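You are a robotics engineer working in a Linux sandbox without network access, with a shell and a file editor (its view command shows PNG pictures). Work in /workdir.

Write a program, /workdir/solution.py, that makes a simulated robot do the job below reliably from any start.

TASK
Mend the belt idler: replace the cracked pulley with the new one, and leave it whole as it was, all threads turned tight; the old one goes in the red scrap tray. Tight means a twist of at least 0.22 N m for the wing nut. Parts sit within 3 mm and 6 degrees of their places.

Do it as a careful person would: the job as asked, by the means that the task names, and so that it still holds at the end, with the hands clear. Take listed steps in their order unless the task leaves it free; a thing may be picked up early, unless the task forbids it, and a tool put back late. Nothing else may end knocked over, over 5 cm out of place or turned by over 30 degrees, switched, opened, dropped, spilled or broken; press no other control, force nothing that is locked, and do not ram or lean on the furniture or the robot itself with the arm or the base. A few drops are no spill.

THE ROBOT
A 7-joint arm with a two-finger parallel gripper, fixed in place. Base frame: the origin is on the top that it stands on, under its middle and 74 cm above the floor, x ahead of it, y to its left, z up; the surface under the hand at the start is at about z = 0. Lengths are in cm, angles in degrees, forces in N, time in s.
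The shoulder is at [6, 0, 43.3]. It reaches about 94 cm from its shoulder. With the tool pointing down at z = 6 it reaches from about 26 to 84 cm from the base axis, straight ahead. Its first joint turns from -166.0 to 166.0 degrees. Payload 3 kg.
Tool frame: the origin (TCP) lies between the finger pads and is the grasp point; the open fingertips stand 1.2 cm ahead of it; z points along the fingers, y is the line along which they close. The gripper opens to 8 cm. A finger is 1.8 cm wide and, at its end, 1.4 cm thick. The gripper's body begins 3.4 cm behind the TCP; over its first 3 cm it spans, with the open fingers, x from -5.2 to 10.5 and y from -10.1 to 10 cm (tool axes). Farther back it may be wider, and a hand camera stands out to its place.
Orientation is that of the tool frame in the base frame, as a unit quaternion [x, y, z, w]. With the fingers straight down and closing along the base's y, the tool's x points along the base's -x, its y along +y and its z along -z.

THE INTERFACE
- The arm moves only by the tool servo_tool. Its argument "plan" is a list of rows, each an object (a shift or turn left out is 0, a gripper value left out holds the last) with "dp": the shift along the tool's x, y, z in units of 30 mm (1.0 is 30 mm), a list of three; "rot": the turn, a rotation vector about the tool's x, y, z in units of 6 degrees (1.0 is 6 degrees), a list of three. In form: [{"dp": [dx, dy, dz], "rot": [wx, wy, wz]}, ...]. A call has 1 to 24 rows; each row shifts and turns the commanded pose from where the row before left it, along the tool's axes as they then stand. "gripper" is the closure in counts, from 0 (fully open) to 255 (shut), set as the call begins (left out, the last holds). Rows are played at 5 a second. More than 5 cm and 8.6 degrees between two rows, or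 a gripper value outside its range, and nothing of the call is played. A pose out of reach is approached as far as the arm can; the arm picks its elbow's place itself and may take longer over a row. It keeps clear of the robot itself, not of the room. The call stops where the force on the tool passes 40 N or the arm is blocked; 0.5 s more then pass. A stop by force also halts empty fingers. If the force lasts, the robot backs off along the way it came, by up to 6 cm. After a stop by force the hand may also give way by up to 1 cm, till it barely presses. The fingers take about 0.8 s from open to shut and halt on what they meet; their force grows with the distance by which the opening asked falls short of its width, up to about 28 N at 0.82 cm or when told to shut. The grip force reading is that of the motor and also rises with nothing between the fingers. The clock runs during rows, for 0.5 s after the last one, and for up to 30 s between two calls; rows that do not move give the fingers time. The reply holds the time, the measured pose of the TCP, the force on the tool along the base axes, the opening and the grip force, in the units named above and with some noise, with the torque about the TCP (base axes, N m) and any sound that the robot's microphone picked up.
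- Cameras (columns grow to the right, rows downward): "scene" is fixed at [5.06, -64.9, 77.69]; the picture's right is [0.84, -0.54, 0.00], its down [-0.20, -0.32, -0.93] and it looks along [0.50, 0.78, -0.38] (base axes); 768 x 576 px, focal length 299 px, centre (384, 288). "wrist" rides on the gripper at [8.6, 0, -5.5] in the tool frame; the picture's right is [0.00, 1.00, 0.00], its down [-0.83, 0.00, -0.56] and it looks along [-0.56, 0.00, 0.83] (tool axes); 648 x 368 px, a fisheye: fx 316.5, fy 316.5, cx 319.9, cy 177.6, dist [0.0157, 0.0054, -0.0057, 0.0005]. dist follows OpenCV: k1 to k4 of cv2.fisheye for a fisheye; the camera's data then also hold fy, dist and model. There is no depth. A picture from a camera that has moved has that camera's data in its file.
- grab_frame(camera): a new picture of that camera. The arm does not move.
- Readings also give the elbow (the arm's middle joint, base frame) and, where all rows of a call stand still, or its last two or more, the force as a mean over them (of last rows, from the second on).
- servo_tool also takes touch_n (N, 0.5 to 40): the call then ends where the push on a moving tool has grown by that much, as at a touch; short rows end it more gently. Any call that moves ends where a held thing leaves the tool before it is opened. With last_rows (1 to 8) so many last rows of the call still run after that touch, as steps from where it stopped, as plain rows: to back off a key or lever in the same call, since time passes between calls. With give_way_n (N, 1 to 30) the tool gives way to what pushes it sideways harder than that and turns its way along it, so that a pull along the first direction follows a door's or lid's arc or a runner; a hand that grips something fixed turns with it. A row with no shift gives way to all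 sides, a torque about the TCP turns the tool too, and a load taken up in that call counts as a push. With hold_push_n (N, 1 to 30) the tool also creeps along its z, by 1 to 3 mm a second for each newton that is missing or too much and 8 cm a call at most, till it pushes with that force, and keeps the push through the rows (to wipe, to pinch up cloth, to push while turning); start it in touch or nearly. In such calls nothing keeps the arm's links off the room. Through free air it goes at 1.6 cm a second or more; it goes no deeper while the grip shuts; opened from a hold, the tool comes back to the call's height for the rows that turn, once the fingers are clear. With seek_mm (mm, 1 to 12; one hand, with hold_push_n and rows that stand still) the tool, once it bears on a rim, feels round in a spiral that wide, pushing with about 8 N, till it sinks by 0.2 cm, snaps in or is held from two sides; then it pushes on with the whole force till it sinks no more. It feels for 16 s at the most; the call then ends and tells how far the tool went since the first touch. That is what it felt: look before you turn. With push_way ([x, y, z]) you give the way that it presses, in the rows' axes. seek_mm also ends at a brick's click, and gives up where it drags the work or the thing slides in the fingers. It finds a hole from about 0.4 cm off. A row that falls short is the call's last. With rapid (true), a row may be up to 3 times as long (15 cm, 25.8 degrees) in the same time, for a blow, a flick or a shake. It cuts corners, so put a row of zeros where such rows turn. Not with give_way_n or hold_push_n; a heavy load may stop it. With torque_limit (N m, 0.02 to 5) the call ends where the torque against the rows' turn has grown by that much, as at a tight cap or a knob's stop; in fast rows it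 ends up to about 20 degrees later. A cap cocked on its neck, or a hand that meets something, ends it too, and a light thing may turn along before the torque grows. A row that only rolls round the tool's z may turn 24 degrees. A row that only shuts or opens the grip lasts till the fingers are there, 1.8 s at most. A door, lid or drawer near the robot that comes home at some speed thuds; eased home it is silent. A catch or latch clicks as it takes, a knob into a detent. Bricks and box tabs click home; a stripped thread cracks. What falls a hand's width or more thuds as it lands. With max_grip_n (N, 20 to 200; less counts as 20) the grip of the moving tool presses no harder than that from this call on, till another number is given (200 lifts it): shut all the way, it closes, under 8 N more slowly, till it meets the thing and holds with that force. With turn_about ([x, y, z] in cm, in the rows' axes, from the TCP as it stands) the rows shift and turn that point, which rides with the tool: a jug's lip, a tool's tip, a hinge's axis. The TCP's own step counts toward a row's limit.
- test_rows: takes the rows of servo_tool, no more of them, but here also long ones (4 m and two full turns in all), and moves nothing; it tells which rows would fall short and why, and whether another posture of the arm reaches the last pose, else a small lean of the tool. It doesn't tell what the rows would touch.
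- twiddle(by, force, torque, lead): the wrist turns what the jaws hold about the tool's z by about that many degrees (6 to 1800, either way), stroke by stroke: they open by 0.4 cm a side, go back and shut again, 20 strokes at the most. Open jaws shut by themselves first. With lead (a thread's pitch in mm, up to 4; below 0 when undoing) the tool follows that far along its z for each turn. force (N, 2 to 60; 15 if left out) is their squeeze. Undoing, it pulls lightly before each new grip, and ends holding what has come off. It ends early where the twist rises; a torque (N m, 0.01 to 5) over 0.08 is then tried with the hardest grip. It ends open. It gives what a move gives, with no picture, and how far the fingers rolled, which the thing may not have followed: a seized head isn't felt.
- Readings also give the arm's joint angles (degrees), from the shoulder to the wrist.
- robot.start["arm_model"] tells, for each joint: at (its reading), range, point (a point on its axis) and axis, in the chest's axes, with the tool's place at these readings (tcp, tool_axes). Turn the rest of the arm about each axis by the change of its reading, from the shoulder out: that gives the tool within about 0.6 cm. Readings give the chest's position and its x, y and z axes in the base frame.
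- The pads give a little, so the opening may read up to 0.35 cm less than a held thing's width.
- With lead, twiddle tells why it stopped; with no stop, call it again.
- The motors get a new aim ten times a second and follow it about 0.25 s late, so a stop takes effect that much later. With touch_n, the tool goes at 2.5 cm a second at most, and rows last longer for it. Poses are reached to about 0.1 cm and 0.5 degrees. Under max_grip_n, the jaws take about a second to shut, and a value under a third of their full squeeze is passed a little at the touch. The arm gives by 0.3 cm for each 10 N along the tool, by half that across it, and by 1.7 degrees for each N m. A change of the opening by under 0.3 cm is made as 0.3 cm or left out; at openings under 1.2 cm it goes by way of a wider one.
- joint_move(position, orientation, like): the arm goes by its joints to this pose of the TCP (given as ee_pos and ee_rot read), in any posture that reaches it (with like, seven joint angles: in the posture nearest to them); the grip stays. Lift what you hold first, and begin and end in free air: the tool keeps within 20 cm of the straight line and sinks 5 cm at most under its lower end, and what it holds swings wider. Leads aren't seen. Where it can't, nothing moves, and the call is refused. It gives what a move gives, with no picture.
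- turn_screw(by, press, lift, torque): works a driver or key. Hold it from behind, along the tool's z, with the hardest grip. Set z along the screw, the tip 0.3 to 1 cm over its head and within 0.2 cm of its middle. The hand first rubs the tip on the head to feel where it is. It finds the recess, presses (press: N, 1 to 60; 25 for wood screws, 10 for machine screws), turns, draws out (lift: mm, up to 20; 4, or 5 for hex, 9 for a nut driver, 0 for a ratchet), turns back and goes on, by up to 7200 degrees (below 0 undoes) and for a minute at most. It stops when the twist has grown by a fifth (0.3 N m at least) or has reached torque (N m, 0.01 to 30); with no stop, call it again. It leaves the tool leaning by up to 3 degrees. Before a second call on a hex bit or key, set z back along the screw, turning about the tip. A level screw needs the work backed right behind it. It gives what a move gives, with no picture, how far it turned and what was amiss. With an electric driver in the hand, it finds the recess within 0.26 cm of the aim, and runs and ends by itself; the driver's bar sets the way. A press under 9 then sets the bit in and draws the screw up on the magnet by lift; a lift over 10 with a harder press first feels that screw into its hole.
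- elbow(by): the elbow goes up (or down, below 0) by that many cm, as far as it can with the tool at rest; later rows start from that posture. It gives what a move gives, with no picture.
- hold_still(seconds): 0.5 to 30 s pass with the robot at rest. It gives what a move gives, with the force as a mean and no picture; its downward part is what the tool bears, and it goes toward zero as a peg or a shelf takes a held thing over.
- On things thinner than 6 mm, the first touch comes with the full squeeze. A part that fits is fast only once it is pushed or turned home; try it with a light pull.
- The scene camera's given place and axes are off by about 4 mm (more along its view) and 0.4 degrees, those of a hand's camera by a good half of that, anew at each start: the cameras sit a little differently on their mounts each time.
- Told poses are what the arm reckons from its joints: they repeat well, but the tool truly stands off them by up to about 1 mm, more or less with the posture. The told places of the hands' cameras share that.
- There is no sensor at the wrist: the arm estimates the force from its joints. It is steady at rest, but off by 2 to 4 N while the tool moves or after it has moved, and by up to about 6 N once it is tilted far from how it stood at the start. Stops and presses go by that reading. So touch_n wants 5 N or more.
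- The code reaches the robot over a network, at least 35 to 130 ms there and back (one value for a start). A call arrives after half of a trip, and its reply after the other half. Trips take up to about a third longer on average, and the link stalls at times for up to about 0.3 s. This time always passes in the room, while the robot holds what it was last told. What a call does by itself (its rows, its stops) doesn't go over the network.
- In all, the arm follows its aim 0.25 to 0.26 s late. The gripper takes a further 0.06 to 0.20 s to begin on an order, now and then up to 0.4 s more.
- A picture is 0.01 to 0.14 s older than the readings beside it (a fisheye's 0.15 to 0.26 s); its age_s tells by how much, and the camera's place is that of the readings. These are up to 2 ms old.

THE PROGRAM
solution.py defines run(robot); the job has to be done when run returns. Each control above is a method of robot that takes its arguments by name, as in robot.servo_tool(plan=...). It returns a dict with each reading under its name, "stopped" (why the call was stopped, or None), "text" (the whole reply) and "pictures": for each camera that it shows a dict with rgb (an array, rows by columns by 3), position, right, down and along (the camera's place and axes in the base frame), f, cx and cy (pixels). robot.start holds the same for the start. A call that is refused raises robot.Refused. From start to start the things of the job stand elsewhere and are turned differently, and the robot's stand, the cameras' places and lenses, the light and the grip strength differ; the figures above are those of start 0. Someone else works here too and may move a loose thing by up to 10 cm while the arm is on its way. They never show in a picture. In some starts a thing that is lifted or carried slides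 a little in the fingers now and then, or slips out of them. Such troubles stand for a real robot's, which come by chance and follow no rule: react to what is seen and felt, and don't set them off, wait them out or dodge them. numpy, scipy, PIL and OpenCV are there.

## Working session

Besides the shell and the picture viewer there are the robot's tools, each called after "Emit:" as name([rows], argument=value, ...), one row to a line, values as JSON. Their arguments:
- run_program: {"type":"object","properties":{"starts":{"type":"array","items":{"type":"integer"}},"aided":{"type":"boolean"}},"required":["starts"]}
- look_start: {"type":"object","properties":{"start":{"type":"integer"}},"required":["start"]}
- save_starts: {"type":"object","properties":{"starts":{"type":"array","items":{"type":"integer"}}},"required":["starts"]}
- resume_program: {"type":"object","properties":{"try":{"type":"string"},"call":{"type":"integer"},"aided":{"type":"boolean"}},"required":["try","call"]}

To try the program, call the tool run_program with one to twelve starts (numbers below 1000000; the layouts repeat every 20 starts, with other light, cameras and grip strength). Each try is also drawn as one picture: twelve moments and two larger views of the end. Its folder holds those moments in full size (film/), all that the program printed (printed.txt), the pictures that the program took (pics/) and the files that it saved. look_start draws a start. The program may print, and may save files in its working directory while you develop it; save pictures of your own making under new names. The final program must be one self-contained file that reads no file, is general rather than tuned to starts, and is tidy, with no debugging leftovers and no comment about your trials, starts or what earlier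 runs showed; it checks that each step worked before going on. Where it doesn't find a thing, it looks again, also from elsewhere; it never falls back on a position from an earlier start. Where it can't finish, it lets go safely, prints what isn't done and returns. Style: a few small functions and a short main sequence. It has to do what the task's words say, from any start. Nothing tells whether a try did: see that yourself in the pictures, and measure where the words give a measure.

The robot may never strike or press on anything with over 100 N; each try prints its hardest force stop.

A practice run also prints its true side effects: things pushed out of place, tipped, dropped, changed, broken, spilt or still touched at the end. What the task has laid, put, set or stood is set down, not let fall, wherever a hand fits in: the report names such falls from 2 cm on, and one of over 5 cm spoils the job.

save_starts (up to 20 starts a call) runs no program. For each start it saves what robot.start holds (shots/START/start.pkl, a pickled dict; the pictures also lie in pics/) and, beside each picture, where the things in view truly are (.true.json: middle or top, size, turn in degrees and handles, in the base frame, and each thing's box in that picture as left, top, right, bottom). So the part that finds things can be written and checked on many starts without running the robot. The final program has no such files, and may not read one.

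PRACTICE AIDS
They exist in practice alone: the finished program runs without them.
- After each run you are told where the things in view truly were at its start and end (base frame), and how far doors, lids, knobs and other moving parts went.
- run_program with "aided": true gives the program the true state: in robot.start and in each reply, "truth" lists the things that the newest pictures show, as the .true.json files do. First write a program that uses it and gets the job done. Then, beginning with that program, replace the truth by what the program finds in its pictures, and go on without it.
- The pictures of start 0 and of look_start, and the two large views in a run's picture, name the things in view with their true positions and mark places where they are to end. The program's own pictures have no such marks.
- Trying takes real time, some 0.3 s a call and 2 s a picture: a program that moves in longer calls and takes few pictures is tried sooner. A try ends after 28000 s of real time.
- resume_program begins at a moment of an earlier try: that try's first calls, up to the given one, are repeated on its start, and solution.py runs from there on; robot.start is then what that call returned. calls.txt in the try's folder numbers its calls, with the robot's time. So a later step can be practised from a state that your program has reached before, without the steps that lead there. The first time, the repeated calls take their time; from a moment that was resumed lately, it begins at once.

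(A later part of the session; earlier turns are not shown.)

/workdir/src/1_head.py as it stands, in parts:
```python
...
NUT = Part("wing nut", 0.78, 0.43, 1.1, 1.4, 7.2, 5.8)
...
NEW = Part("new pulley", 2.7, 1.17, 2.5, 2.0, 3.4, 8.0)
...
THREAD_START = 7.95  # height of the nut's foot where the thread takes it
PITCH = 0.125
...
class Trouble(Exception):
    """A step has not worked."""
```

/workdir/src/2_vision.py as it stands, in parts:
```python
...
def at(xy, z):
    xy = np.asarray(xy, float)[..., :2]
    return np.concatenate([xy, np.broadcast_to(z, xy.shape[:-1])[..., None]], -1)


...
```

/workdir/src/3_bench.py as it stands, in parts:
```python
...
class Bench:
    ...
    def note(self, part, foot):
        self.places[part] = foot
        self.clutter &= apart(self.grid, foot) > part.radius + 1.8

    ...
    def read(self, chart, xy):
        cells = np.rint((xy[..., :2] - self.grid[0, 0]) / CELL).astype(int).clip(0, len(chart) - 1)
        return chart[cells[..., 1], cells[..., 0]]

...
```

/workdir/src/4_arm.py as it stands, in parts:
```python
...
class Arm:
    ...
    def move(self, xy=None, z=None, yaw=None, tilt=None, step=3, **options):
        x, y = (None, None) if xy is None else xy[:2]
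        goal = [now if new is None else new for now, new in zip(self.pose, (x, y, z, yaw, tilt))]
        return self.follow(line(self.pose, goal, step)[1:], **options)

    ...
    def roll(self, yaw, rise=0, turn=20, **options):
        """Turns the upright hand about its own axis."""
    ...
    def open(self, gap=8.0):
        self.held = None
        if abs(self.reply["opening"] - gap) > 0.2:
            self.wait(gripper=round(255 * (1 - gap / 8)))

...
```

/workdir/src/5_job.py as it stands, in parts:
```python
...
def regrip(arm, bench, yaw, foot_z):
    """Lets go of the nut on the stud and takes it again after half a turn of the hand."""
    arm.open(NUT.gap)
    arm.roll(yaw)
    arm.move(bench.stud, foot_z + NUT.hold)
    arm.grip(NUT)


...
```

```bash
cd /workdir; cat src/4_arm.py src/5_job.py; cat dev.py; cat mk.sh
```

```text
# ---------------------------------------------------------------- the arm

class Arm:
    """Moves the hand through poses and keeps book of where the robot has been told to hold it."""

    def __init__(self, robot):
        self.robot, self.reply = robot, robot.start
        self.mount = np.zeros(6)
        self.held = None
        self.take_bearings()

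    @property
    def position(self):
        return np.array(self.reply["ee_pos"], float)

    def take_bearings(self):
        self.told, self.told_turn = self.position, Rot.from_quat(self.reply["ee_rot"])
        x, y, _ = self.told_turn.as_matrix().T
        yaw = nearest(np.degrees(np.arctan2(-y[0], y[1])), azimuth(self.told) + 45)
        self.pose = np.array([*self.told, yaw, 5 * round(np.degrees(np.arcsin(x[2])) / 5)])

    def rows(self, poses):
        """The rows that lead through the poses, rounded as the robot plays them, and where they end."""
        position, turn, rows = self.told, self.told_turn, []
        for pose in poses:
            shift = turn.inv().apply(pose[:3] - position).round(2)
            twist = (turn.inv() * facing(*pose[3:])).as_rotvec(degrees=True).round(1)
            position, turn = position + turn.apply(shift), turn * Rot.from_rotvec(twist, degrees=True)
            rows.append({"dp": (shift / 3).tolist(), "rot": (twist / 6).tolist()})
        return rows, position, turn

    def play(self, rows, **options):
        """Plays rows; returns why they stopped, where the options ask for a stop."""
        self.reply = self.robot.servo_tool(plan=rows, **options)
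        stopped = self.reply["stopped"]
        astray = np.linalg.norm(self.position - self.told) > 0.8
        if stopped or astray or "seek_mm" in options:
            self.take_bearings()
        if self.held and (self.reply["opening"] < 0.3 or "left the tool" in (stopped or "")):
            raise Trouble(f"the {self.held.name} slipped")
        if (stopped or astray) and not {"touch_n", "torque_limit", "seek_mm"} & set(options):
            raise Trouble(f"the hand did not get there ({stopped or 'out of reach'})")
        return stopped

    def follow(self, poses, **options):
        for first in range(0, len(poses), 24):
            rows, self.told, self.told_turn = self.rows(poses[first:first + 24])
            self.pose = poses[first + len(rows) - 1].copy()
            stopped = self.play(rows, **options)
            if stopped:
                return stopped
        return None

    def move(self, xy=None, z=None, yaw=None, tilt=None, step=3, **options):
        x, y = (None, None) if xy is None else xy[:2]
        goal = [now if new is None else new for now, new in zip(self.pose, (x, y, z, yaw, tilt))]
        return self.follow(line(self.pose, goal, step)[1:], **options)

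    def centre(self, xy, z):
        """Brings the hand exactly over a point, in spite of the friction in its joints."""
        self.move(xy, z, step=1)
        for _ in range(4):
            if apart(self.position, xy) < 0.035:
                break
            self.move(self.pose[:2] + 0.6 * (xy[:2] - self.position[:2]))

    def lower(self, z, step=0.15):
        """Feels its way down; tells whether it touched something."""
        return self.move(z=z, step=step, touch_n=7) is not None

    def roll(self, yaw, rise=0, turn=20, **options):
        """Turns the upright hand about its own axis."""
        count = max(int(np.ceil(abs(yaw - self.pose[3]) / turn)), 1)
        steps = np.linspace((0, 0), (-rise, self.pose[3] - yaw), count + 1)
        sinks, twists = np.diff(steps[:, 0].round(2)), np.diff(steps[:, 1].round(1))
        self.told = self.told + self.told_turn.apply([0, 0, sinks.sum()])
        self.told_turn = self.told_turn * Rot.from_rotvec([0, 0, twists.sum()], degrees=True)
        self.pose[2:4] = self.pose[2] + rise, yaw
        return self.play([{"dp": [0, 0, sink / 3], "rot": [0, 0, twist / 6]}
                          for sink, twist in zip(sinks.tolist(), twists.tolist())], **options)

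    def wait(self, **options):
        return self.play([{"dp": [0, 0, 0]}] * 3, **options)

    def open(self, gap=8.0):
        self.held = None
        if abs(self.reply["opening"] - gap) > 0.2:
            self.wait(gripper=round(255 * (1 - gap / 8)))

    def grip(self, part):
        self.wait(gripper=255)
        if abs(self.reply["opening"] - 2 * part.radius) > 0.45:
            self.open(part.gap)
            raise Trouble(f"the jaws did not shut on the {part.name}")
        self.held = part

    def can_reach(self, *poses):
        path = [line(start, end, 20, 60)[1:] for start, end in zip((self.pose, *poses), poses)]
        return "would fall short" not in self.robot.test_rows(plan=self.rows(np.vstack(path))[0])

    def straighten(self):
        """Raises an elbow that has swung out to the side."""
        for _ in range(4):
            if abs(self.reply["joint angles"][2]) < 10:
                break
            self.reply = self.robot.elbow(by=20)
            self.take_bearings()

    def look(self):
        self.reply = self.robot.hold_still(seconds=0.5)
        if not self.held:
            self.told = self.told + 0.25 * (self.position - self.told)
        return View(self.robot.grab_frame(camera="wrist")["pictures"]["wrist"], self.mount)


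# ---------------------------------------------------------------- finding things

HOVER = 12.5  # height of the TCP for a close look
SURE = 0.5  # likeness from which a part counts as seen


def look_down(arm, xy, yaw=None, height=52):
    """A picture from high above a point, or as near to that as the arm comes."""
    bearing = azimuth(xy)
    yaw = bearing + 90 if yaw is None else yaw
    camera = at(AXIS + np.clip(apart(xy, AXIS), 36, 56) * unit(bearing), height)
    tcp = camera - facing(yaw, 25).apply(CAMERA)
    arm.move(z=max(arm.pose[2], 31))
    arm.move(tcp, tcp[2], yaw, 25, step=4)
    return arm.look()


def sweep(arm, bearing, height=52):
    """Pictures from above of the table round the robot, beginning at this bearing."""
    for turn in (0, -30, -60, 30, 60):
        yield look_down(arm, AXIS + 47 * unit(bearing + turn), bearing + turn, height)
        yield look_down(arm, AXIS + 47 * unit(bearing + turn), None, height)


def find_board(arm):
    """The rough place of the stud and the heading of the board."""
    for view in sweep(arm, azimuth(arm.position)):
        score, stud, _ = match_shape(view, view.position, BOARD_TOP, brownness, board_shape, range(0, 360, 5))
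        if score > 0.4:
            view = look_down(arm, stud, azimuth(stud))
            score, stud, heading = match_shape(view, stud, BOARD_TOP, brownness, board_shape, range(0, 360, 5))
            if score > 0.52:
                return stud, heading
    raise Trouble("the idler is not to be seen")


def measure_stud(arm, stud):
    """Sights the nut from all round; that gives the stud's exact place and the camera's true mount."""
    sightings, bearing, top = [], azimuth(stud), NUT.seat + NUT.height
    fit = np.r_[stud, arm.mount]

    def misfit(x):
        errors = [(view.remount(x[2:]).project(at(x[:2], top)) - pixel) / 0.5 for view, pixel in sightings]
        return np.concatenate([*errors, x[2:] / 0.25])

    arm.move(stud, 31, bearing + 180, 0, step=4)
    for z, turn in ((17, 180), (13, 180), (13, 90), (13, 0), (13, -90), (9, None)):
        if turn is None and len(sightings) < 3:
            break
        across = None if turn is not None else wing_heading(sightings[-1][0], at(fit[:2], NUT.seat)) + 90
        arm.move(yaw=bearing + turn if across is None else nearest(across, bearing - 15, 180))
        arm.move(fit[:2], z)
        view = arm.look()
        score, foot = search(view, NUT, fit[:2], 2 if not sightings else 1, NUT.seat)
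        if score > 0.45:
            sightings.append((view, view.project(at(foot, top))))
            fit = least_squares(misfit, fit, loss="soft_l1", f_scale=2).x
            arm.mount = fit[2:]
    if len(sightings) < 4 or np.median(abs(misfit(fit)[:-6])) > 3:
        raise Trouble("the wing nut is not to be seen on the stud")
    return fit[:2]


def survey(arm):
    """Maps the bench round the idler."""
    arm.open()
    stud, heading = find_board(arm)
    side = nearest(heading - 90, azimuth(stud) + 45)
    side = np.clip(side, azimuth(stud) - 35, azimuth(stud) + 125)
    views = [look_down(arm, stud, side + turn) for turn in (-67.5, -22.5, 22.5, 67.5)]
    stud = measure_stud(arm, stud)
    bench = Bench([view.remount(arm.mount) for view in views], stud, heading)
    score, centre, turn = max((spot_tray(view) for view in views), key=lambda found: found[0])
    if score > 0.6:
        bench.note_tray(centre, turn)
    score, foot = max((search(view, NEW, stud, 55, 0, bench.open_ground()) for view in views),
                      key=lambda found: found[0])
    if score > 0.6:
        bench.note(NEW, foot)
    return bench


def spot_tray(view):
    return match_shape(view, view.position, 3, redness, tray_shape, range(0, 180, 5))


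def find_tray(arm, bench):
    def views():
        if bench.tray:
            yield look_down(arm, bench.tray[0], height=42)
        yield from sweep(arm, azimuth(bench.stud))

    for view in views():
        score, centre, heading = spot_tray(view)
        if 0.3 < score < 0.7:
            score, centre, heading = spot_tray(look_down(arm, centre, azimuth(centre) + (apart(centre, AXIS) < 40) * 180))
        if score > 0.55:
            return bench.note_tray(centre, heading)
    raise Trouble("the scrap tray is not to be seen")


def spot_on_stud(view, bench, part):
    """Where the part's foot is, if the picture shows it on the stud."""
    heights = np.arange(part.seat - 0.2, STUD_TIP, 0.04)
    feet = np.concatenate([at(square(bench.stud, 0.1, 0.05).reshape(-1, 2), z) for z in heights])
    scores = likeness(view, part, feet + (0, 0, part.height))
    return at(bench.stud, max(feet[scores.argmax(), 2], part.seat)) if scores.max() > 0.35 else None


def spot_loose(view, bench, part, centre, half):
    """Where the part's foot is, if the picture shows it standing near the centre."""
    found = [search(view, part, centre, half, floor, bench.open_ground()) for floor in (0, BOARD_TOP)]
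    score, foot = max(found, key=lambda match: match[0])
    if score > SURE and foot[2] != bench.floor(foot):
        score, foot = search(view, part, foot, 2.5, bench.floor(foot))
    return foot if score > SURE else None


def guesses(arm, bench, part):
    """Places worth a close look for a part, the likeliest first."""
    last = bench.places.pop(part, None)
    if last is not None:
        yield last
        if 0.3 < apart(last, bench.stud) < 6:
            yield bench.stud
    middle = bench.stud if last is None else last
    near = (look_down(arm, middle, azimuth(middle) + turn, 40) for turn in (90, 150, 30))
    for views in (near, sweep(arm, azimuth(middle), 40)):
        for view in views:
            score, foot = search(view, part, view.position, 45, 0, bench.open_ground())
            if score > SURE:
                yield foot


def find(arm, bench, part):
    """Finds a part and leaves the hand above it; returns where its foot is and the picture."""
    for guess in guesses(arm, bench, part):
        if bench.on_stud(guess):
            travel(arm, bench, stud_pose(bench), HOVER + 0.5)
        else:
            travel(arm, bench, best_pose(arm, bench, part, [guess], part.gap, look=True), HOVER)
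        arm.open()
        view = arm.look()
        foot = spot_on_stud(view, bench, part) if bench.on_stud(guess) else None
        foot = spot_loose(view, bench, part, guess, 14) if foot is None else foot
        if foot is not None:
            bench.note(part, foot)
            return foot, view
    raise Trouble(f"the {part.name} is not to be seen")


# ---------------------------------------------------------------- moving parts

def stud_pose(bench, tilt=0):
    """The pose at the stud in which the jaws close across the board."""
    return np.array([*bench.stud, HOVER, nearest(bench.heading, azimuth(bench.stud) + 45, 180), tilt])


def best_pose(arm, bench, part, feet, gap, yaws=range(0, 360, 15), tilts=(0, 15, -15), look=False):
    """The pose in reach that leaves the hand most room while it has the part at one of these places."""
    poses = np.array([(*foot[:2], foot[2] + part.hold, nearest(yaw, azimuth(foot) + 45), tilt)
                      for foot in feet for yaw in yaws for tilt in tilts], float)
    turned = poses[:, 3] - azimuth(poses.T)
    lean = -poses[:, 4] * np.cos(np.radians(turned))
    poses = poses[(abs(turned - 45) < 155) & (apart(poses, AXIS) < 77 + 0.26 * lean + 20 * look)]
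    if look:
        reach = np.clip(apart(poses, AXIS), 26, 76)
        poses[:, :2] = AXIS + reach[:, None] * unit(azimuth(poses.T))
    if len(poses):
        costs = (bench.crowding(poses, gap, part) + 0.2 * abs(poses[:, 4] - tilts[0])
                 + abs(poses[:, 3] - arm.pose[3]) / 180 + 0.1 * apart(poses, np.mean(feet, axis=0)))
        for pose in poses[np.argsort(costs)[:60]]:
            above = np.r_[pose[:2], HOVER, pose[3:]]
            if arm.can_reach(above, above if look else pose):
                return pose
    raise Trouble(f"the place of the {part.name} is out of reach")


def travel(arm, bench, goal, height=0):
    """Takes the hand over the goal, as low as is safe but no lower than the height."""
    path = line(arm.pose, np.r_[goal[:2], arm.pose[2], goal[3:]], 2)
    needed = bench.lowest(path, hand_points(8, arm.held), 1.5, arm.held)
    needed = np.maximum(np.maximum(needed, TRAY_RIM + (arm.held or NUT).hold) + 1.2, height)
    ramps = 1.5 * apart(path[:, None], path)
    path[:, 2] = np.maximum((needed - ramps).max(1), arm.pose[2] - ramps[0])
    if path[0, 2] > arm.pose[2] + 0.1:
        arm.move(z=path[0, 2], step=1 if arm.held else 2.5)
    arm.follow(path[1:])
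    if arm.pose[2] > needed[-1] + 0.1:
        arm.move(z=needed[-1])


def take_off(arm, bench, part, foot, view):
    """Lifts a part off the stud."""
    if part is NUT:
        unscrew(arm, bench, foot, wing_heading(view, foot))
    else:
        reach_for(arm, part, foot)
    arm.move(z=STUD_TIP + 0.6 + part.hold, step=0.3)


def pick_up(arm, bench, part, foot, view):
    """Grips a loose part; the nut is taken by its hub, with the wings aslant between the jaws."""
    yaws = range(0, 360, 15)
    if part is NUT:
        yaws = wing_heading(view, foot) + np.array([-20, 160, 20, 200])
    travel(arm, bench, best_pose(arm, bench, part, [foot], part.gap, yaws), foot[2] + part.height + 4.7)
    score, seen = search(arm.look(), part, foot, 1.5, foot[2])
    if score < 0.45:
        raise Trouble(f"the {part.name} has moved")
    reach_for(arm, part, seen)


def reach_for(arm, part, foot):
    arm.open(part.gap)
    arm.centre(foot, foot[2] + max(part.height, 2.3) + 1.8)
    for _ in range(2):
        if not arm.lower(foot[2] + part.hold, 0.25):
            arm.centre(foot, foot[2] + part.hold)
            return arm.grip(part)
    raise Trouble(f"something is in the way of the {part.name}")


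def set_down(arm, bench, spots, tilts=(0,), right_place=lambda spot: True):
    """Stands the part that the hand holds on the best of these spots."""
    part, gap = arm.held, 2 * arm.held.radius + 1.3
    pose = best_pose(arm, bench, part, spots, gap, tilts=arm.pose[4] + np.array(tilts))
    travel(arm, bench, pose)
    if not right_place(pose):
        raise Trouble(f"the place for the {part.name} has changed")
    for _ in range(3):
        arm.lower(pose[2] - 0.6, 0.2)
        if arm.position[2] < pose[2] + 1.1:
            arm.open(gap)
            return bench.note(part, at(pose, spots[0][2]))
    bench.clutter |= apart(bench.grid, pose) < 3
    raise Trouble(f"something is in the way of the {part.name}")


def put_on_stud(arm, bench, yaw=None):
    """Slides the part that the hand holds down the stud, as far as it goes without turning."""
    part, pose = arm.held, stud_pose(bench, arm.pose[4])
    pose[3] = pose[3] if yaw is None else yaw
    travel(arm, bench, pose)
    arm.straighten()
    arm.move(yaw=pose[3])
    arm.centre(bench.stud, STUD_TIP + 1.2 + part.hold)
    slide = in_hand(arm, part)
    rest = (THREAD_START if part is NUT else part.seat) + part.hold
    for _ in range(3):
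        arm.lower(rest - 0.7)
        if part is not NUT and arm.position[2] < rest + 0.25:
            return
        found = "it sank" in (arm.wait(hold_push_n=10, seek_mm=5, push_way=down(arm)) or "")
        if found and arm.position[2] < rest + 0.9:
            return
        if not found:
            break
    raise Trouble(f"the {part.name} does not go on the stud")


def down(arm):
    return arm.told_turn.inv().apply([0, 0, -1]).round(3).tolist()


def in_hand(arm, part):
    score, foot = search(arm.look(), part, arm.position, 1.5, arm.position[2] - part.hold)
    return (score, *local(foot, arm.position, arm.pose[3])) if foot is not None else None


# ---------------------------------------------------------------- the thread

def regrip(arm, bench, yaw, foot_z):
    """Lets go of the nut on the stud and takes it again after half a turn of the hand."""
    arm.open(NUT.gap)
    arm.roll(yaw)
    arm.move(bench.stud, foot_z + NUT.hold)
    arm.grip(NUT)


def unscrew(arm, bench, foot, wings):
    """Turns the nut off its thread in half turns, and ends holding it."""
    end = azimuth(bench.stud) + 135
    arm.move(yaw=nearest(wings + 25, end - 150, 180))
    reach_for(arm, NUT, foot)
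    height = foot[2]
    for stroke in range(20):
        if stroke:
            regrip(arm, bench, end - 180, min(height, THREAD_START))
        rise = PITCH * (end - arm.pose[3]) / 360
        arm.roll(end, rise, 20 if stroke else 10)
        height += rise
        if height > THREAD_START + 0.75 * PITCH:
            return


def screw_on(arm, bench):
    """Turns the nut that the hand holds on the stud until it is tight."""
    end, height = arm.pose[3] - 180, THREAD_START
    for stroke in range(24):
        if stroke:
            regrip(arm, bench, end + 180, max(height, NUT.seat))
        near_seat = height < NUT.seat + 1.5 * PITCH
        while arm.pose[3] > end + 1:
            sink = PITCH * (arm.pose[3] - end) / 360 * (height > NUT.seat)
            stopped = arm.roll(end, -sink, 10 if near_seat else 20, torque_limit=0.45)
            if (stopped or near_seat) and draw_tight(arm):
                return
        height -= PITCH / 2
    raise Trouble("the wing nut does not come tight")


def draw_tight(arm):
    """Turns the nut on in small steps as long as it resists; tells whether it is tight."""
    twists = []
    while len(twists) < 12 and min(twists[-2:], default=1) > 0.15:
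        arm.roll(arm.pose[3] - 2.5)
        twists.append(arm.reply["torque"][2])
        if len(twists) > 1 and min(twists[-2:]) > TWIST:
            return True
    return False


# ---------------------------------------------------------------- the job

def recover(arm, bench):
    """Frees the hand after trouble: a part that it still holds is set down."""
    part = arm.held
    if part and arm.reply["opening"] < 0.3:
        bench.note(part, at(arm.position, bench.floor(arm.position)))
    elif part:
        set_down(arm, bench, bench.parking_spots(part))
    arm.held = None


def bring(arm, bench, part, arrived, deliver):
    """Moves a part until a look shows that it has arrived."""
    trouble = None
    for _ in range(8):
        try:
            recover(arm, bench)
            foot, view = find(arm, bench, part)
            if arrived(foot):
                return
            (take_off if bench.on_stud(foot) else pick_up)(arm, bench, part, foot, view)
            deliver()
        except Trouble as error:
            trouble = error
    raise trouble or Trouble(f"the {part.name} does not stay where it is put")


def take_aside(arm, bench, part):
    bring(arm, bench, part, lambda foot: apart(foot, bench.stud) > 9,
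          lambda: set_down(arm, bench, bench.parking_spots(part)))


def scrap(arm, bench):
    def over_tray(pose):
        view, points = arm.look(), at(pose, TRAY_FLOOR) + ring(3)
        return redness(view.colour(points[local(points, pose, pose[3])[0] < 0])).mean() > 0.6

    find_tray(arm, bench)
    bring(arm, bench, OLD, bench.in_tray, lambda: set_down(arm, bench, bench.tray_spots(), (0, 15, -15), over_tray))


def fit(arm, bench, part):
    def deliver():
        put_on_stud(arm, bench)
        arm.open(part.gap)
        bench.note(part, at(bench.stud, part.seat))

    bring(arm, bench, part, lambda foot: bench.on_stud(foot) and foot[2] < part.seat + 0.4, deliver)


def fasten(arm, bench):
    tight = []

    def deliver():
        put_on_stud(arm, bench, azimuth(bench.stud) + 135)
        bench.note(NUT, at(bench.stud, NUT.seat))
        screw_on(arm, bench)
        tight.append(True)
        arm.open(NUT.gap)

    bring(arm, bench, NUT, lambda foot: tight and bench.on_stud(foot) and foot[2] < NUT.seat + 0.25, deliver)


STEPS = [("take off the wing nut", take_aside, NUT),
         ("take off the collar", take_aside, COLLAR),
         ("put the cracked pulley in the scrap tray", scrap),
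         ("fit the new pulley", fit, NEW),
         ("fit the collar", fit, COLLAR),
         ("fit and tighten the wing nut", fasten)]


def run(robot):
    arm, steps = Arm(robot), list(STEPS)
    try:
        bench = survey(arm)
        while steps:
            _, step, *parts = steps[0]
            step(arm, bench, *parts)
            steps.pop(0)
    except (Trouble, robot.Refused) as trouble:
        print(f"Stopped: {trouble}. Not done: {'; '.join(name for name, *_ in steps)}.")
    arm.open()
    arm.move(z=max(arm.pose[2], 25))


# ---- development only
import time as _time, traceback as _tb, pickle as _pk
_depth=[0]; _R=[None]; _n=[0]; _calls=[0]
def _log(*a):
    with open('log.txt','a') as f: print(' '*_depth[0]+' '.join(str(x) for x in a),file=f)
def _s(x):
    if isinstance(x,Part): return x.name
    if isinstance(x,np.ndarray): return str(x.round(2).tolist()) if x.size<8 else 'arr'
    if isinstance(x,(float,np.floating)): return '%.2f'%x
    if isinstance(x,(tuple,list)): return '('+','.join(filter(None,(_s(y) for y in x[:6])))+')'
    if isinstance(x,(int,str,bool,np.bool_,type(None))): return str(x)
    if isinstance(x,View): return 'v%d'%x.picture['n']
    return ''
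def _wrap(name,enter=True,owner=None):
    f=getattr(owner,name) if owner else globals()[name]
    def g(*a,**k):
        head=name+_s(a)
        if enter: _log('>',head,'#%d'%_calls[0]); _depth[0]+=1
        try: r=f(*a,**k)
        except Exception as e:
            _log('!!',name,type(e).__name__,e); raise
        finally:
            if enter: _depth[0]-=1
        if not enter or r is not None: _log('=',head if not enter else name,'->',_s(r))
        return r
    if owner: setattr(owner,name,g)
    else: globals()[name]=g
for _x in 'survey measure_stud find_tray find take_off pick_up set_down put_on_stud unscrew screw_on draw_tight'.split(): _wrap(_x)
for _x in 'search match_shape spot_on_stud wing_heading best_pose in_hand'.split(): _wrap(_x,False)
class _Proxy:
    def __init__(s,r): s.r=r; s.start=r.start; s.Refused=r.Refused
    def __getattr__(s,name):
        def f(**k):
            _calls[0]+=1; r=getattr(s.r,name)(**k)
            if name=='grab_frame':
                _n[0]+=1
                for p in r['pictures'].values(): p['n']=_n[0]; _pk.dump(dict(pic=p,truth=r.get('truth'),mount=_A[0].mount),open('v%d.pkl'%_n[0],'wb'))
            elif name!='test_rows' and (r['stopped'] or 'heard' in r['text'] or 'out of reach' in r['text'] or k.get('gripper')==255 or name=='elbow' or (name=='servo_tool' and len(k['plan'])==1 and abs(k['plan'][0].get('rot',[0,0,0])[2]-2.5/6)<.01)):
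                _log('.',name[:5],{a:b for a,b in k.items() if a not in('plan','push_way')},'t',r['time_s'],r['ee_pos'],'F',r['contact_force'],'T',r['torque'][2],'op',r['opening'],[l[:60] for l in r['text'].split('\n') if l.startswith(('heard','stopped','out of','the tool went'))])
            return r
        return f
_A=[None]; _init=Arm.__init__
def _i(s,r): _A[0]=s; _init(s,r)
Arm.__init__=_i
_run=run
def run(robot):
    _run(_Proxy(robot)); _log('END',_A[0].reply['time_s'],_A[0].mount.round(2))
#!/bin/bash
cd /workdir; cat src/*.py > solution.py; [ "$1" = dev ] && cat dev.py >> solution.py; [ -n "$2" ] && cat $2 >> solution.py; python3 -c "import ast;ast.parse(open('solution.py').read())"; wc -l solution.py
```

```bash
cd /workdir; ls runs/019_start1 | head -60; ls runs/019_start1/film; sed -n 112,126p runs/019_start1/calls.txt | cut -c1-250
```

```text
calls.txt
film
film.png
log.txt
pics
printed.txt
solution.py
v1.pkl
v10.pkl
v11.pkl
v12.pkl
v13.pkl
v14.pkl
v15.pkl
v16.pkl
v17.pkl
v18.pkl
v19.pkl
v2.pkl
v20.pkl
v21.pkl
v22.pkl
v23.pkl
v24.pkl
v25.pkl
v26.pkl
v27.pkl
v28.pkl
v29.pkl
v3.pkl
v30.pkl
v31.pkl
v32.pkl
v33.pkl
v4.pkl
v5.pkl
v6.pkl
v7.pkl
v8.pkl
v9.pkl
00_0s.png
01_24s.png
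02_57s.png
03_79s.png
04_105s.png
05_150s.png
06_191s.png
07_264s.png
08_332s.png
09_410s.png
10_561s.png
11_592s.png
112 169.0 s servo_tool
113 170.8 s servo_tool
114 173.3 s servo_tool
115 174.9 s servo_tool
116 177.3 s servo_tool
117 178.1 s servo_tool
118 179.9 s servo_tool
119 182.3 s servo_tool
120 183.7 s servo_tool
121 183.9 s test_rows
122 185.0 s servo_tool
123 185.8 s servo_tool
124 190.8 s servo_tool
125 192.7 s servo_tool
126 193.8 s hold_still
```

View /workdir/runs/019_start1/film.png

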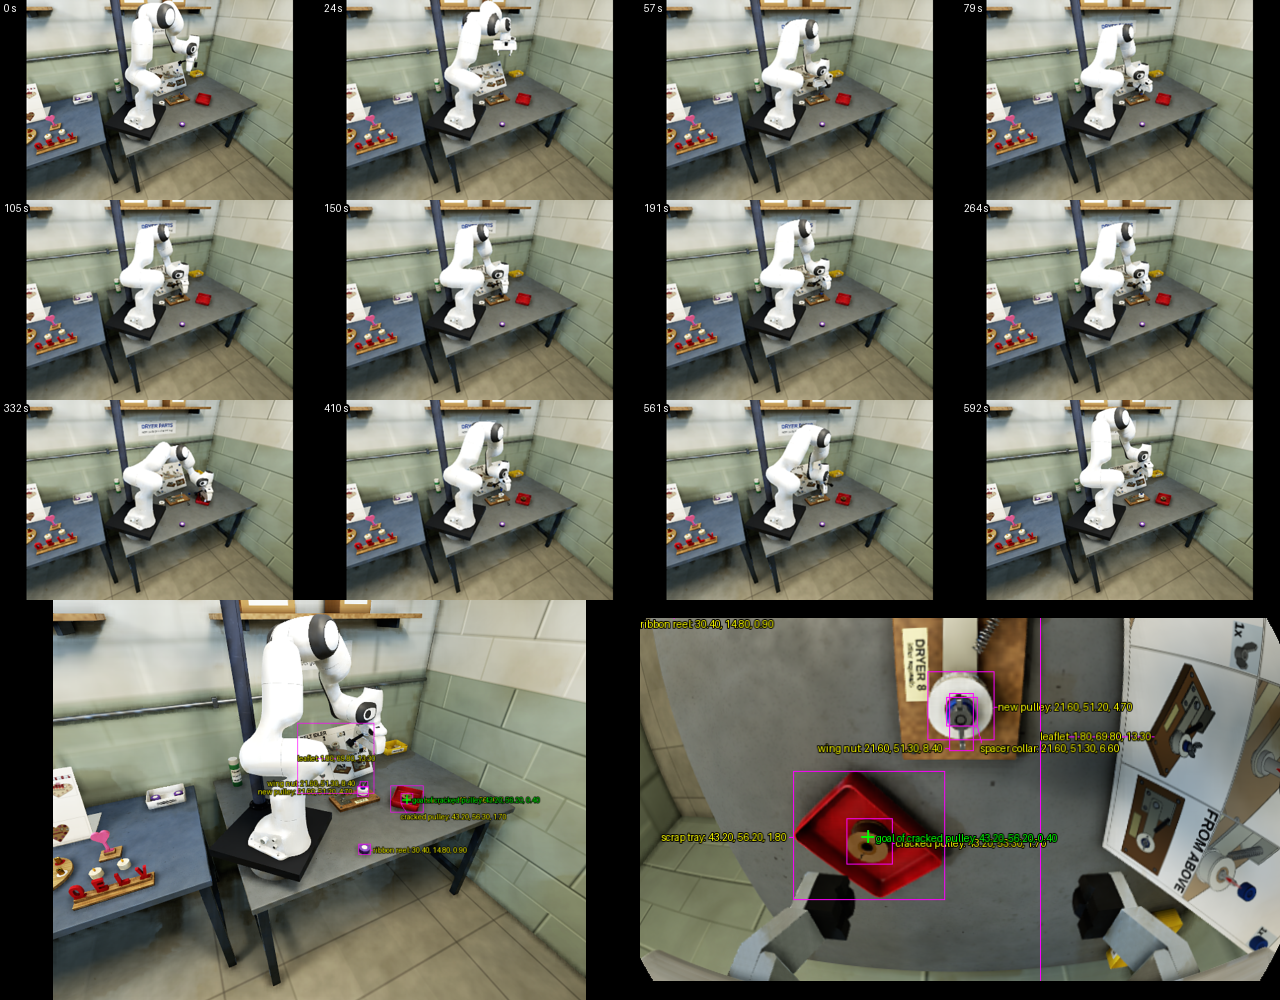

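```bash
cd /workdir; python3 - <<'E'
p='src/5_job.py'; s=open(p).read()
s=s.replace('''    height = foot[2]
    for stroke in range(20):
        if stroke:
            regrip(arm, bench, end - 180, min(height, THREAD_START))
        rise = PITCH * (end - arm.pose[3]) / 360
        arm.roll(end, rise, 20 if stroke else 10)
        height += rise
        if height > THREAD_START + 0.75 * PITCH:
            return
''','''    height = foot[2]
    for stroke in range(24):
        if stroke:
            regrip(arm, bench, end - 180, min(height, THREAD_START))
        rise = PITCH * (end - arm.pose[3]) / 360
        arm.roll(end, rise, 20 if stroke else 10)
        height += rise
        if height > THREAD_START + 0.75 * PITCH:
            if not arm.move(z=THREAD_START + NUT.hold + 0.8, step=0.1, touch_n=7):
                return
            arm.move(z=THREAD_START + NUT.hold)
    raise Trouble("the wing nut does not come off")
''')
s=s.replace('''    end, height = arm.pose[3] - 180, THREAD_START
    for stroke in range(24):
        if stroke:
            regrip(arm, bench, end + 180, max(height, NUT.seat))
''','''    end, height = arm.pose[3] - 180, THREAD_START
    for _ in range(24):
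        regrip(arm, bench, end + 180, max(height, NUT.seat))
''')
s=s.replace("if score > 0.6:\n        bench.note(NEW, foot)","if score > 0.6:\n        bench.note(NEW, foot)")
s=s.replace('''return at(bench.stud, max(feet[scores.argmax(), 2], part.seat)) if scores.max() > 0.35 else None''','''return at(bench.stud, max(feet[scores.argmax(), 2], part.seat)) if scores.max() > 0.35 else None''')
open(p,'w').write(s)
E
bash mk.sh dev
```

```text
937 solution.py
```

Emit:
run_program(starts=[20,42,23,24,25,26,27,28,29,30])

```text
start 20: the program ran to its end; ended at 1173 s after 780 calls; force stops 0; side effects: none; picture: runs/020_start20/film.png
truly, at the start (base frame, cm): new pulley middle [32.0, 9.5, 1.3], turned -173.0 degrees; spacer collar middle [56.5, 21.0, 6.6], turned 0.0 degrees; wing nut middle [56.5, 21.0, 8.4], turned 0.0 degrees; cracked pulley middle [56.5, 21.0, 4.7], turned 0.0 degrees; red scrap tray top [76.4, 12.1, 0.4], turned -24.0 degrees; ribbon reel middle [37.0, -11.0, 0.9], turned -9.0 degrees
truly, at the end (base frame, cm): new pulley middle [56.5, 21.0, 4.7], turned -79.0 degrees; spacer collar middle [56.6, 21.0, 6.6], turned 150.0 degrees; wing nut middle [60.7, -1.0, 1.2], turned 79.0 degrees; cracked pulley middle [76.5, 12.0, 1.7], turned 30.0 degrees; red scrap tray top [76.4, 12.1, 0.4], turned -24.0 degrees; oil can middle [2.0, 62.0, 7.9], turned 12.0 degrees
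Stopped: the collar is not to be seen. Not done: fit the collar; fit and tighten the wing nut.

start 42: the program ran to its end; ended at 888 s after 644 calls; force stops 0; side effects: none; picture: runs/020_start42/film.png
truly, at the start (base frame, cm): new pulley middle [27.3, -14.5, 1.3], turned 133.0 degrees; spacer collar middle [51.3, -14.5, 6.6], turned -45.0 degrees; wing nut middle [51.3, -14.5, 8.4], turned -45.0 degrees; cracked pulley middle [51.3, -14.5, 4.7], turned -45.0 degrees; red scrap tray top [71.8, -38.4, 0.4], turned -29.0 degrees; leaflet middle [71.8, 10.7, 13.3], turned -42.0 degrees; ribbon reel middle [14.8, -23.3, 0.9], turned -54.0 degrees
truly, at the end (base frame, cm): new pulley middle [51.3, -14.5, 4.7], turned 73.0 degrees; spacer collar middle [51.3, -14.6, 6.6], turned -46.0 degrees; wing nut middle [51.3, -14.5, 8.4], turned 80.0 degrees; cracked pulley middle [71.9, -38.6, 1.7], turned -90.0 degrees; red scrap tray top [71.8, -38.4, 0.4], turned -29.0 degrees; leaflet middle [71.8, 10.7, 13.3], turned -42.0 degrees; scrap tray middle [71.8, -38.4, 1.8], turned -29.0 degrees; ribbon reel middle [14.8, -23.3, 0.9], turned -54.0 degrees

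start 23: the program ran to its end; ended at 598 s after 389 calls; force stops 0; side effects: none; picture: runs/020_start23/film.png
truly, at the start (base frame, cm): new pulley middle [15.5, 29.0, 1.3], turned 85.0 degrees; spacer collar middle [21.6, 51.3, 6.6], turned 45.0 degrees; wing nut middle [21.6, 51.3, 8.4], turned 45.0 degrees; cracked pulley middle [21.6, 51.3, 4.7], turned 45.0 degrees; red scrap tray top [45.4, 58.0, 0.4], turned 68.0 degrees; leaflet middle [-4.1, 69.6, 13.3], turned 30.0 degrees
truly, at the end (base frame, cm): new pulley middle [21.6, 51.3, 4.7], turned -124.0 degrees; spacer collar middle [21.6, 51.3, 6.6], turned -151.0 degrees; wing nut middle [21.6, 51.3, 8.4], turned 170.0 degrees; cracked pulley middle [45.5, 58.0, 1.7], turned 15.0 degrees; red scrap tray top [45.4, 58.0, 0.4], turned 68.0 degrees; scrap tray middle [45.4, 58.0, 1.8], turned 68.0 degrees; leaflet middle [-4.1, 69.6, 13.3], turned 30.0 degrees; ribbon reel middle [30.4, 14.8, 0.9], turned 36.0 degrees

start 24: the program ran to its end; ended at 550 s after 385 calls; force stops 0; side effects: none; picture: runs/020_start24/film.png
truly, at the start (base frame, cm): new pulley middle [46.3, 16.3, 1.3], turned -78.0 degrees; spacer collar middle [51.5, 26.0, 6.6], turned 0.0 degrees; wing nut middle [51.5, 26.0, 8.4], turned 0.0 degrees; cracked pulley middle [51.5, 26.0, 4.7], turned 0.0 degrees; red scrap tray top [81.6, 21.5, 0.4], turned 11.0 degrees; leaflet middle [43.0, 46.4, 13.3], turned 19.0 degrees; scrap tray middle [81.6, 21.5, 1.8], turned 11.0 degrees
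truly, at the end (base frame, cm): new pulley middle [51.5, 26.0, 4.7], turned -165.0 degrees; spacer collar middle [51.6, 26.0, 6.6], turned -1.0 degrees; wing nut middle [51.5, 26.0, 8.4], turned 125.0 degrees; cracked pulley middle [81.3, 21.6, 1.7], turned 138.0 degrees; red scrap tray top [81.6, 21.5, 0.4], turned 11.0 degrees; leaflet middle [43.0, 46.4, 13.3], turned 19.0 degrees; scrap tray middle [81.6, 21.5, 1.8], turned 11.0 degrees; ribbon reel middle [32.0, -6.0, 0.9], turned -9.0 degrees

start 25: the program ran to its end; ended at 554 s after 384 calls; force stops 0; side effects: none; picture: runs/020_start25/film.png
truly, at the start (base frame, cm): new pulley middle [61.6, 34.7, 1.3], turned 173.0 degrees; spacer collar middle [51.5, 21.0, 6.6], turned 0.0 degrees; wing nut middle [51.5, 21.0, 8.4], turned 0.0 degrees; cracked pulley middle [51.5, 21.0, 4.7], turned 0.0 degrees; red scrap tray top [77.4, 35.0, 0.4], turned 7.0 degrees; ribbon reel middle [32.0, -11.0, 0.9], turned -9.0 degrees
truly, at the end (base frame, cm): new pulley middle [51.5, 21.0, 4.7], turned 98.0 degrees; spacer collar middle [51.5, 20.9, 6.6], turned -1.0 degrees; wing nut middle [51.5, 21.0, 8.4], turned 125.0 degrees; cracked pulley middle [77.1, 34.1, 1.7], turned 75.0 degrees; red scrap tray top [77.4, 35.0, 0.4], turned 7.0 degrees; scrap tray middle [77.4, 35.0, 1.8], turned 7.0 degrees; leaflet middle [57.7, 57.4, 13.3], turned -2.0 degrees; ribbon reel middle [32.0, -11.0, 0.9], turned -9.0 degrees

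start 26: the program ran to its end; ended at 554 s after 366 calls; force stops 0; side effects: none; picture: runs/020_start26/film.png
truly, at the start (base frame, cm): new pulley middle [37.0, 21.7, 1.3], turned 167.0 degrees; spacer collar middle [35.7, 44.2, 6.6], turned 45.0 degrees; wing nut middle [35.7, 44.2, 8.4], turned 45.0 degrees; cracked pulley middle [35.7, 44.2, 4.7], turned 45.0 degrees; red scrap tray top [56.0, 50.7, 0.4], turned 29.0 degrees; leaflet middle [11.2, 49.1, 13.3], turned 53.0 degrees; scrap tray middle [56.0, 50.7, 1.8], turned 29.0 degrees
truly, at the end (base frame, cm): new pulley middle [35.8, 44.2, 4.7], turned 91.0 degrees; spacer collar middle [35.8, 44.2, 6.6], turned 44.0 degrees; wing nut middle [35.7, 44.2, 8.4], turned -161.0 degrees; cracked pulley middle [56.0, 50.8, 1.7], turned 90.0 degrees; red scrap tray top [56.0, 50.7, 0.4], turned 29.0 degrees; leaflet middle [11.2, 49.1, 13.3], turned 53.0 degrees; scrap tray middle [56.0, 50.7, 1.8], turned 29.0 degrees; ribbon reel middle [44.5, 7.8, 0.9], turned 36.0 degrees

start 27: the program ran to its end; ended at 552 s after 381 calls; force stops 0; side effects: none; picture: runs/020_start27/film.png
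truly, at the start (base frame, cm): new pulley middle [62.0, 29.3, 1.3], turned -2.0 degrees; spacer collar middle [49.1, 12.4, 6.6], turned -135.0 degrees; wing nut middle [49.1, 12.4, 8.4], turned -135.0 degrees; cracked pulley middle [49.1, 12.4, 4.7], turned -135.0 degrees; red scrap tray top [40.4, -3.9, 0.4], turned -141.0 degrees; scrap tray middle [40.4, -3.9, 1.8], turned -141.0 degrees; leaflet middle [68.2, -20.5, 13.3], turned -127.0 degrees
truly, at the end (base frame, cm): new pulley middle [49.2, 12.4, 4.7], turned -32.0 degrees; spacer collar middle [49.2, 12.4, 6.6], turned -177.0 degrees; wing nut middle [49.1, 12.4, 8.4], turned -17.0 degrees; cracked pulley middle [40.8, -3.7, 1.7], turned -90.0 degrees; red scrap tray top [40.4, -3.9, 0.4], turned -141.0 degrees; scrap tray middle [40.4, -3.9, 1.8], turned -141.0 degrees; leaflet middle [68.2, -20.5, 13.3], turned -127.0 degrees; ribbon reel middle [40.3, 48.8, 0.9], turned -144.0 degrees

start 28: the program ran to its end; ended at 473 s after 366 calls; force stops 0; side effects: none; picture: runs/020_start28/film.png
truly, at the start (base frame, cm): new pulley middle [27.6, 29.3, 1.3], turned 176.0 degrees; spacer collar middle [56.5, 26.0, 6.6], turned 0.0 degrees; wing nut middle [56.5, 26.0, 8.4], turned 0.0 degrees; cracked pulley middle [56.5, 26.0, 4.7], turned 0.0 degrees; red scrap tray top [74.0, 20.8, 0.4], turned -8.0 degrees; oil can middle [2.0, 67.0, 7.9], turned 12.0 degrees
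truly, at the end (base frame, cm): new pulley middle [56.5, 26.0, 4.7], turned -154.0 degrees; spacer collar middle [56.6, 26.0, 6.6], turned -30.0 degrees; wing nut middle [58.0, 14.0, 1.2], turned -82.0 degrees; cracked pulley middle [74.2, 20.9, 1.7], turned 45.0 degrees; red scrap tray top [74.0, 20.8, 0.4], turned -8.0 degrees; scrap tray middle [74.0, 20.8, 1.8], turned -8.0 degrees; leaflet middle [61.4, 58.2, 13.3], turned -17.0 degrees
Stopped: the collar has moved. Not done: fit the collar; fit and tighten the wing nut.

start 29: the program ran to its end; ended at 618 s after 410 calls; force stops 0; side effects: none; picture: runs/020_start29/film.png
truly, at the start (base frame, cm): new pulley middle [51.2, 62.1, 1.3], turned -63.0 degrees; spacer collar middle [27.9, 33.6, 6.6], turned -135.0 degrees; wing nut middle [27.9, 33.6, 8.4], turned -135.0 degrees; cracked pulley middle [27.9, 33.6, 4.7], turned -135.0 degrees; red scrap tray top [7.0, 27.9, 0.4], turned -109.0 degrees; scrap tray middle [7.0, 27.9, 1.8], turned -109.0 degrees
truly, at the end (base frame, cm): new pulley middle [27.9, 33.6, 4.7], turned 117.0 degrees; spacer collar middle [28.0, 33.7, 6.6], turned -136.0 degrees; wing nut middle [27.9, 33.6, 8.4], turned 119.0 degrees; cracked pulley middle [7.9, 30.7, 1.7], turned 86.0 degrees; red scrap tray top [7.0, 27.9, 0.4], turned -109.0 degrees; scrap tray middle [7.0, 27.9, 1.8], turned -109.0 degrees; leaflet middle [49.0, 12.1, 13.3], turned -132.0 degrees; ribbon reel middle [19.1, 70.0, 0.9], turned -144.0 degrees

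start 30: the program ran to its end; ended at 544 s after 378 calls; force stops 0; side effects: none; picture: runs/020_start30/film.png
truly, at the start (base frame, cm): new pulley middle [27.1, 19.7, 1.3], turned 153.0 degrees; spacer collar middle [51.5, 21.0, 6.6], turned 0.0 degrees; wing nut middle [51.5, 21.0, 8.4], turned 0.0 degrees; cracked pulley middle [51.5, 21.0, 4.7], turned 0.0 degrees; red scrap tray top [80.9, 20.0, 0.4], turned -19.0 degrees; ribbon reel middle [32.0, -11.0, 0.9], turned -9.0 degrees
truly, at the end (base frame, cm): new pulley middle [51.5, 21.0, 4.7], turned -23.0 degrees; spacer collar middle [51.5, 21.0, 6.6], turned -16.0 degrees; wing nut middle [51.5, 21.0, 8.4], turned 172.0 degrees; cracked pulley middle [79.8, 20.1, 1.7], turned -75.0 degrees; red scrap tray top [80.9, 20.0, 0.4], turned -19.0 degrees; leaflet middle [54.7, 47.4, 13.3], turned 4.0 degrees; scrap tray middle [80.9, 20.0, 1.8], turned -19.0 degrees; ribbon reel middle [32.0, -11.0, 0.9], turned -9.0 degrees
```

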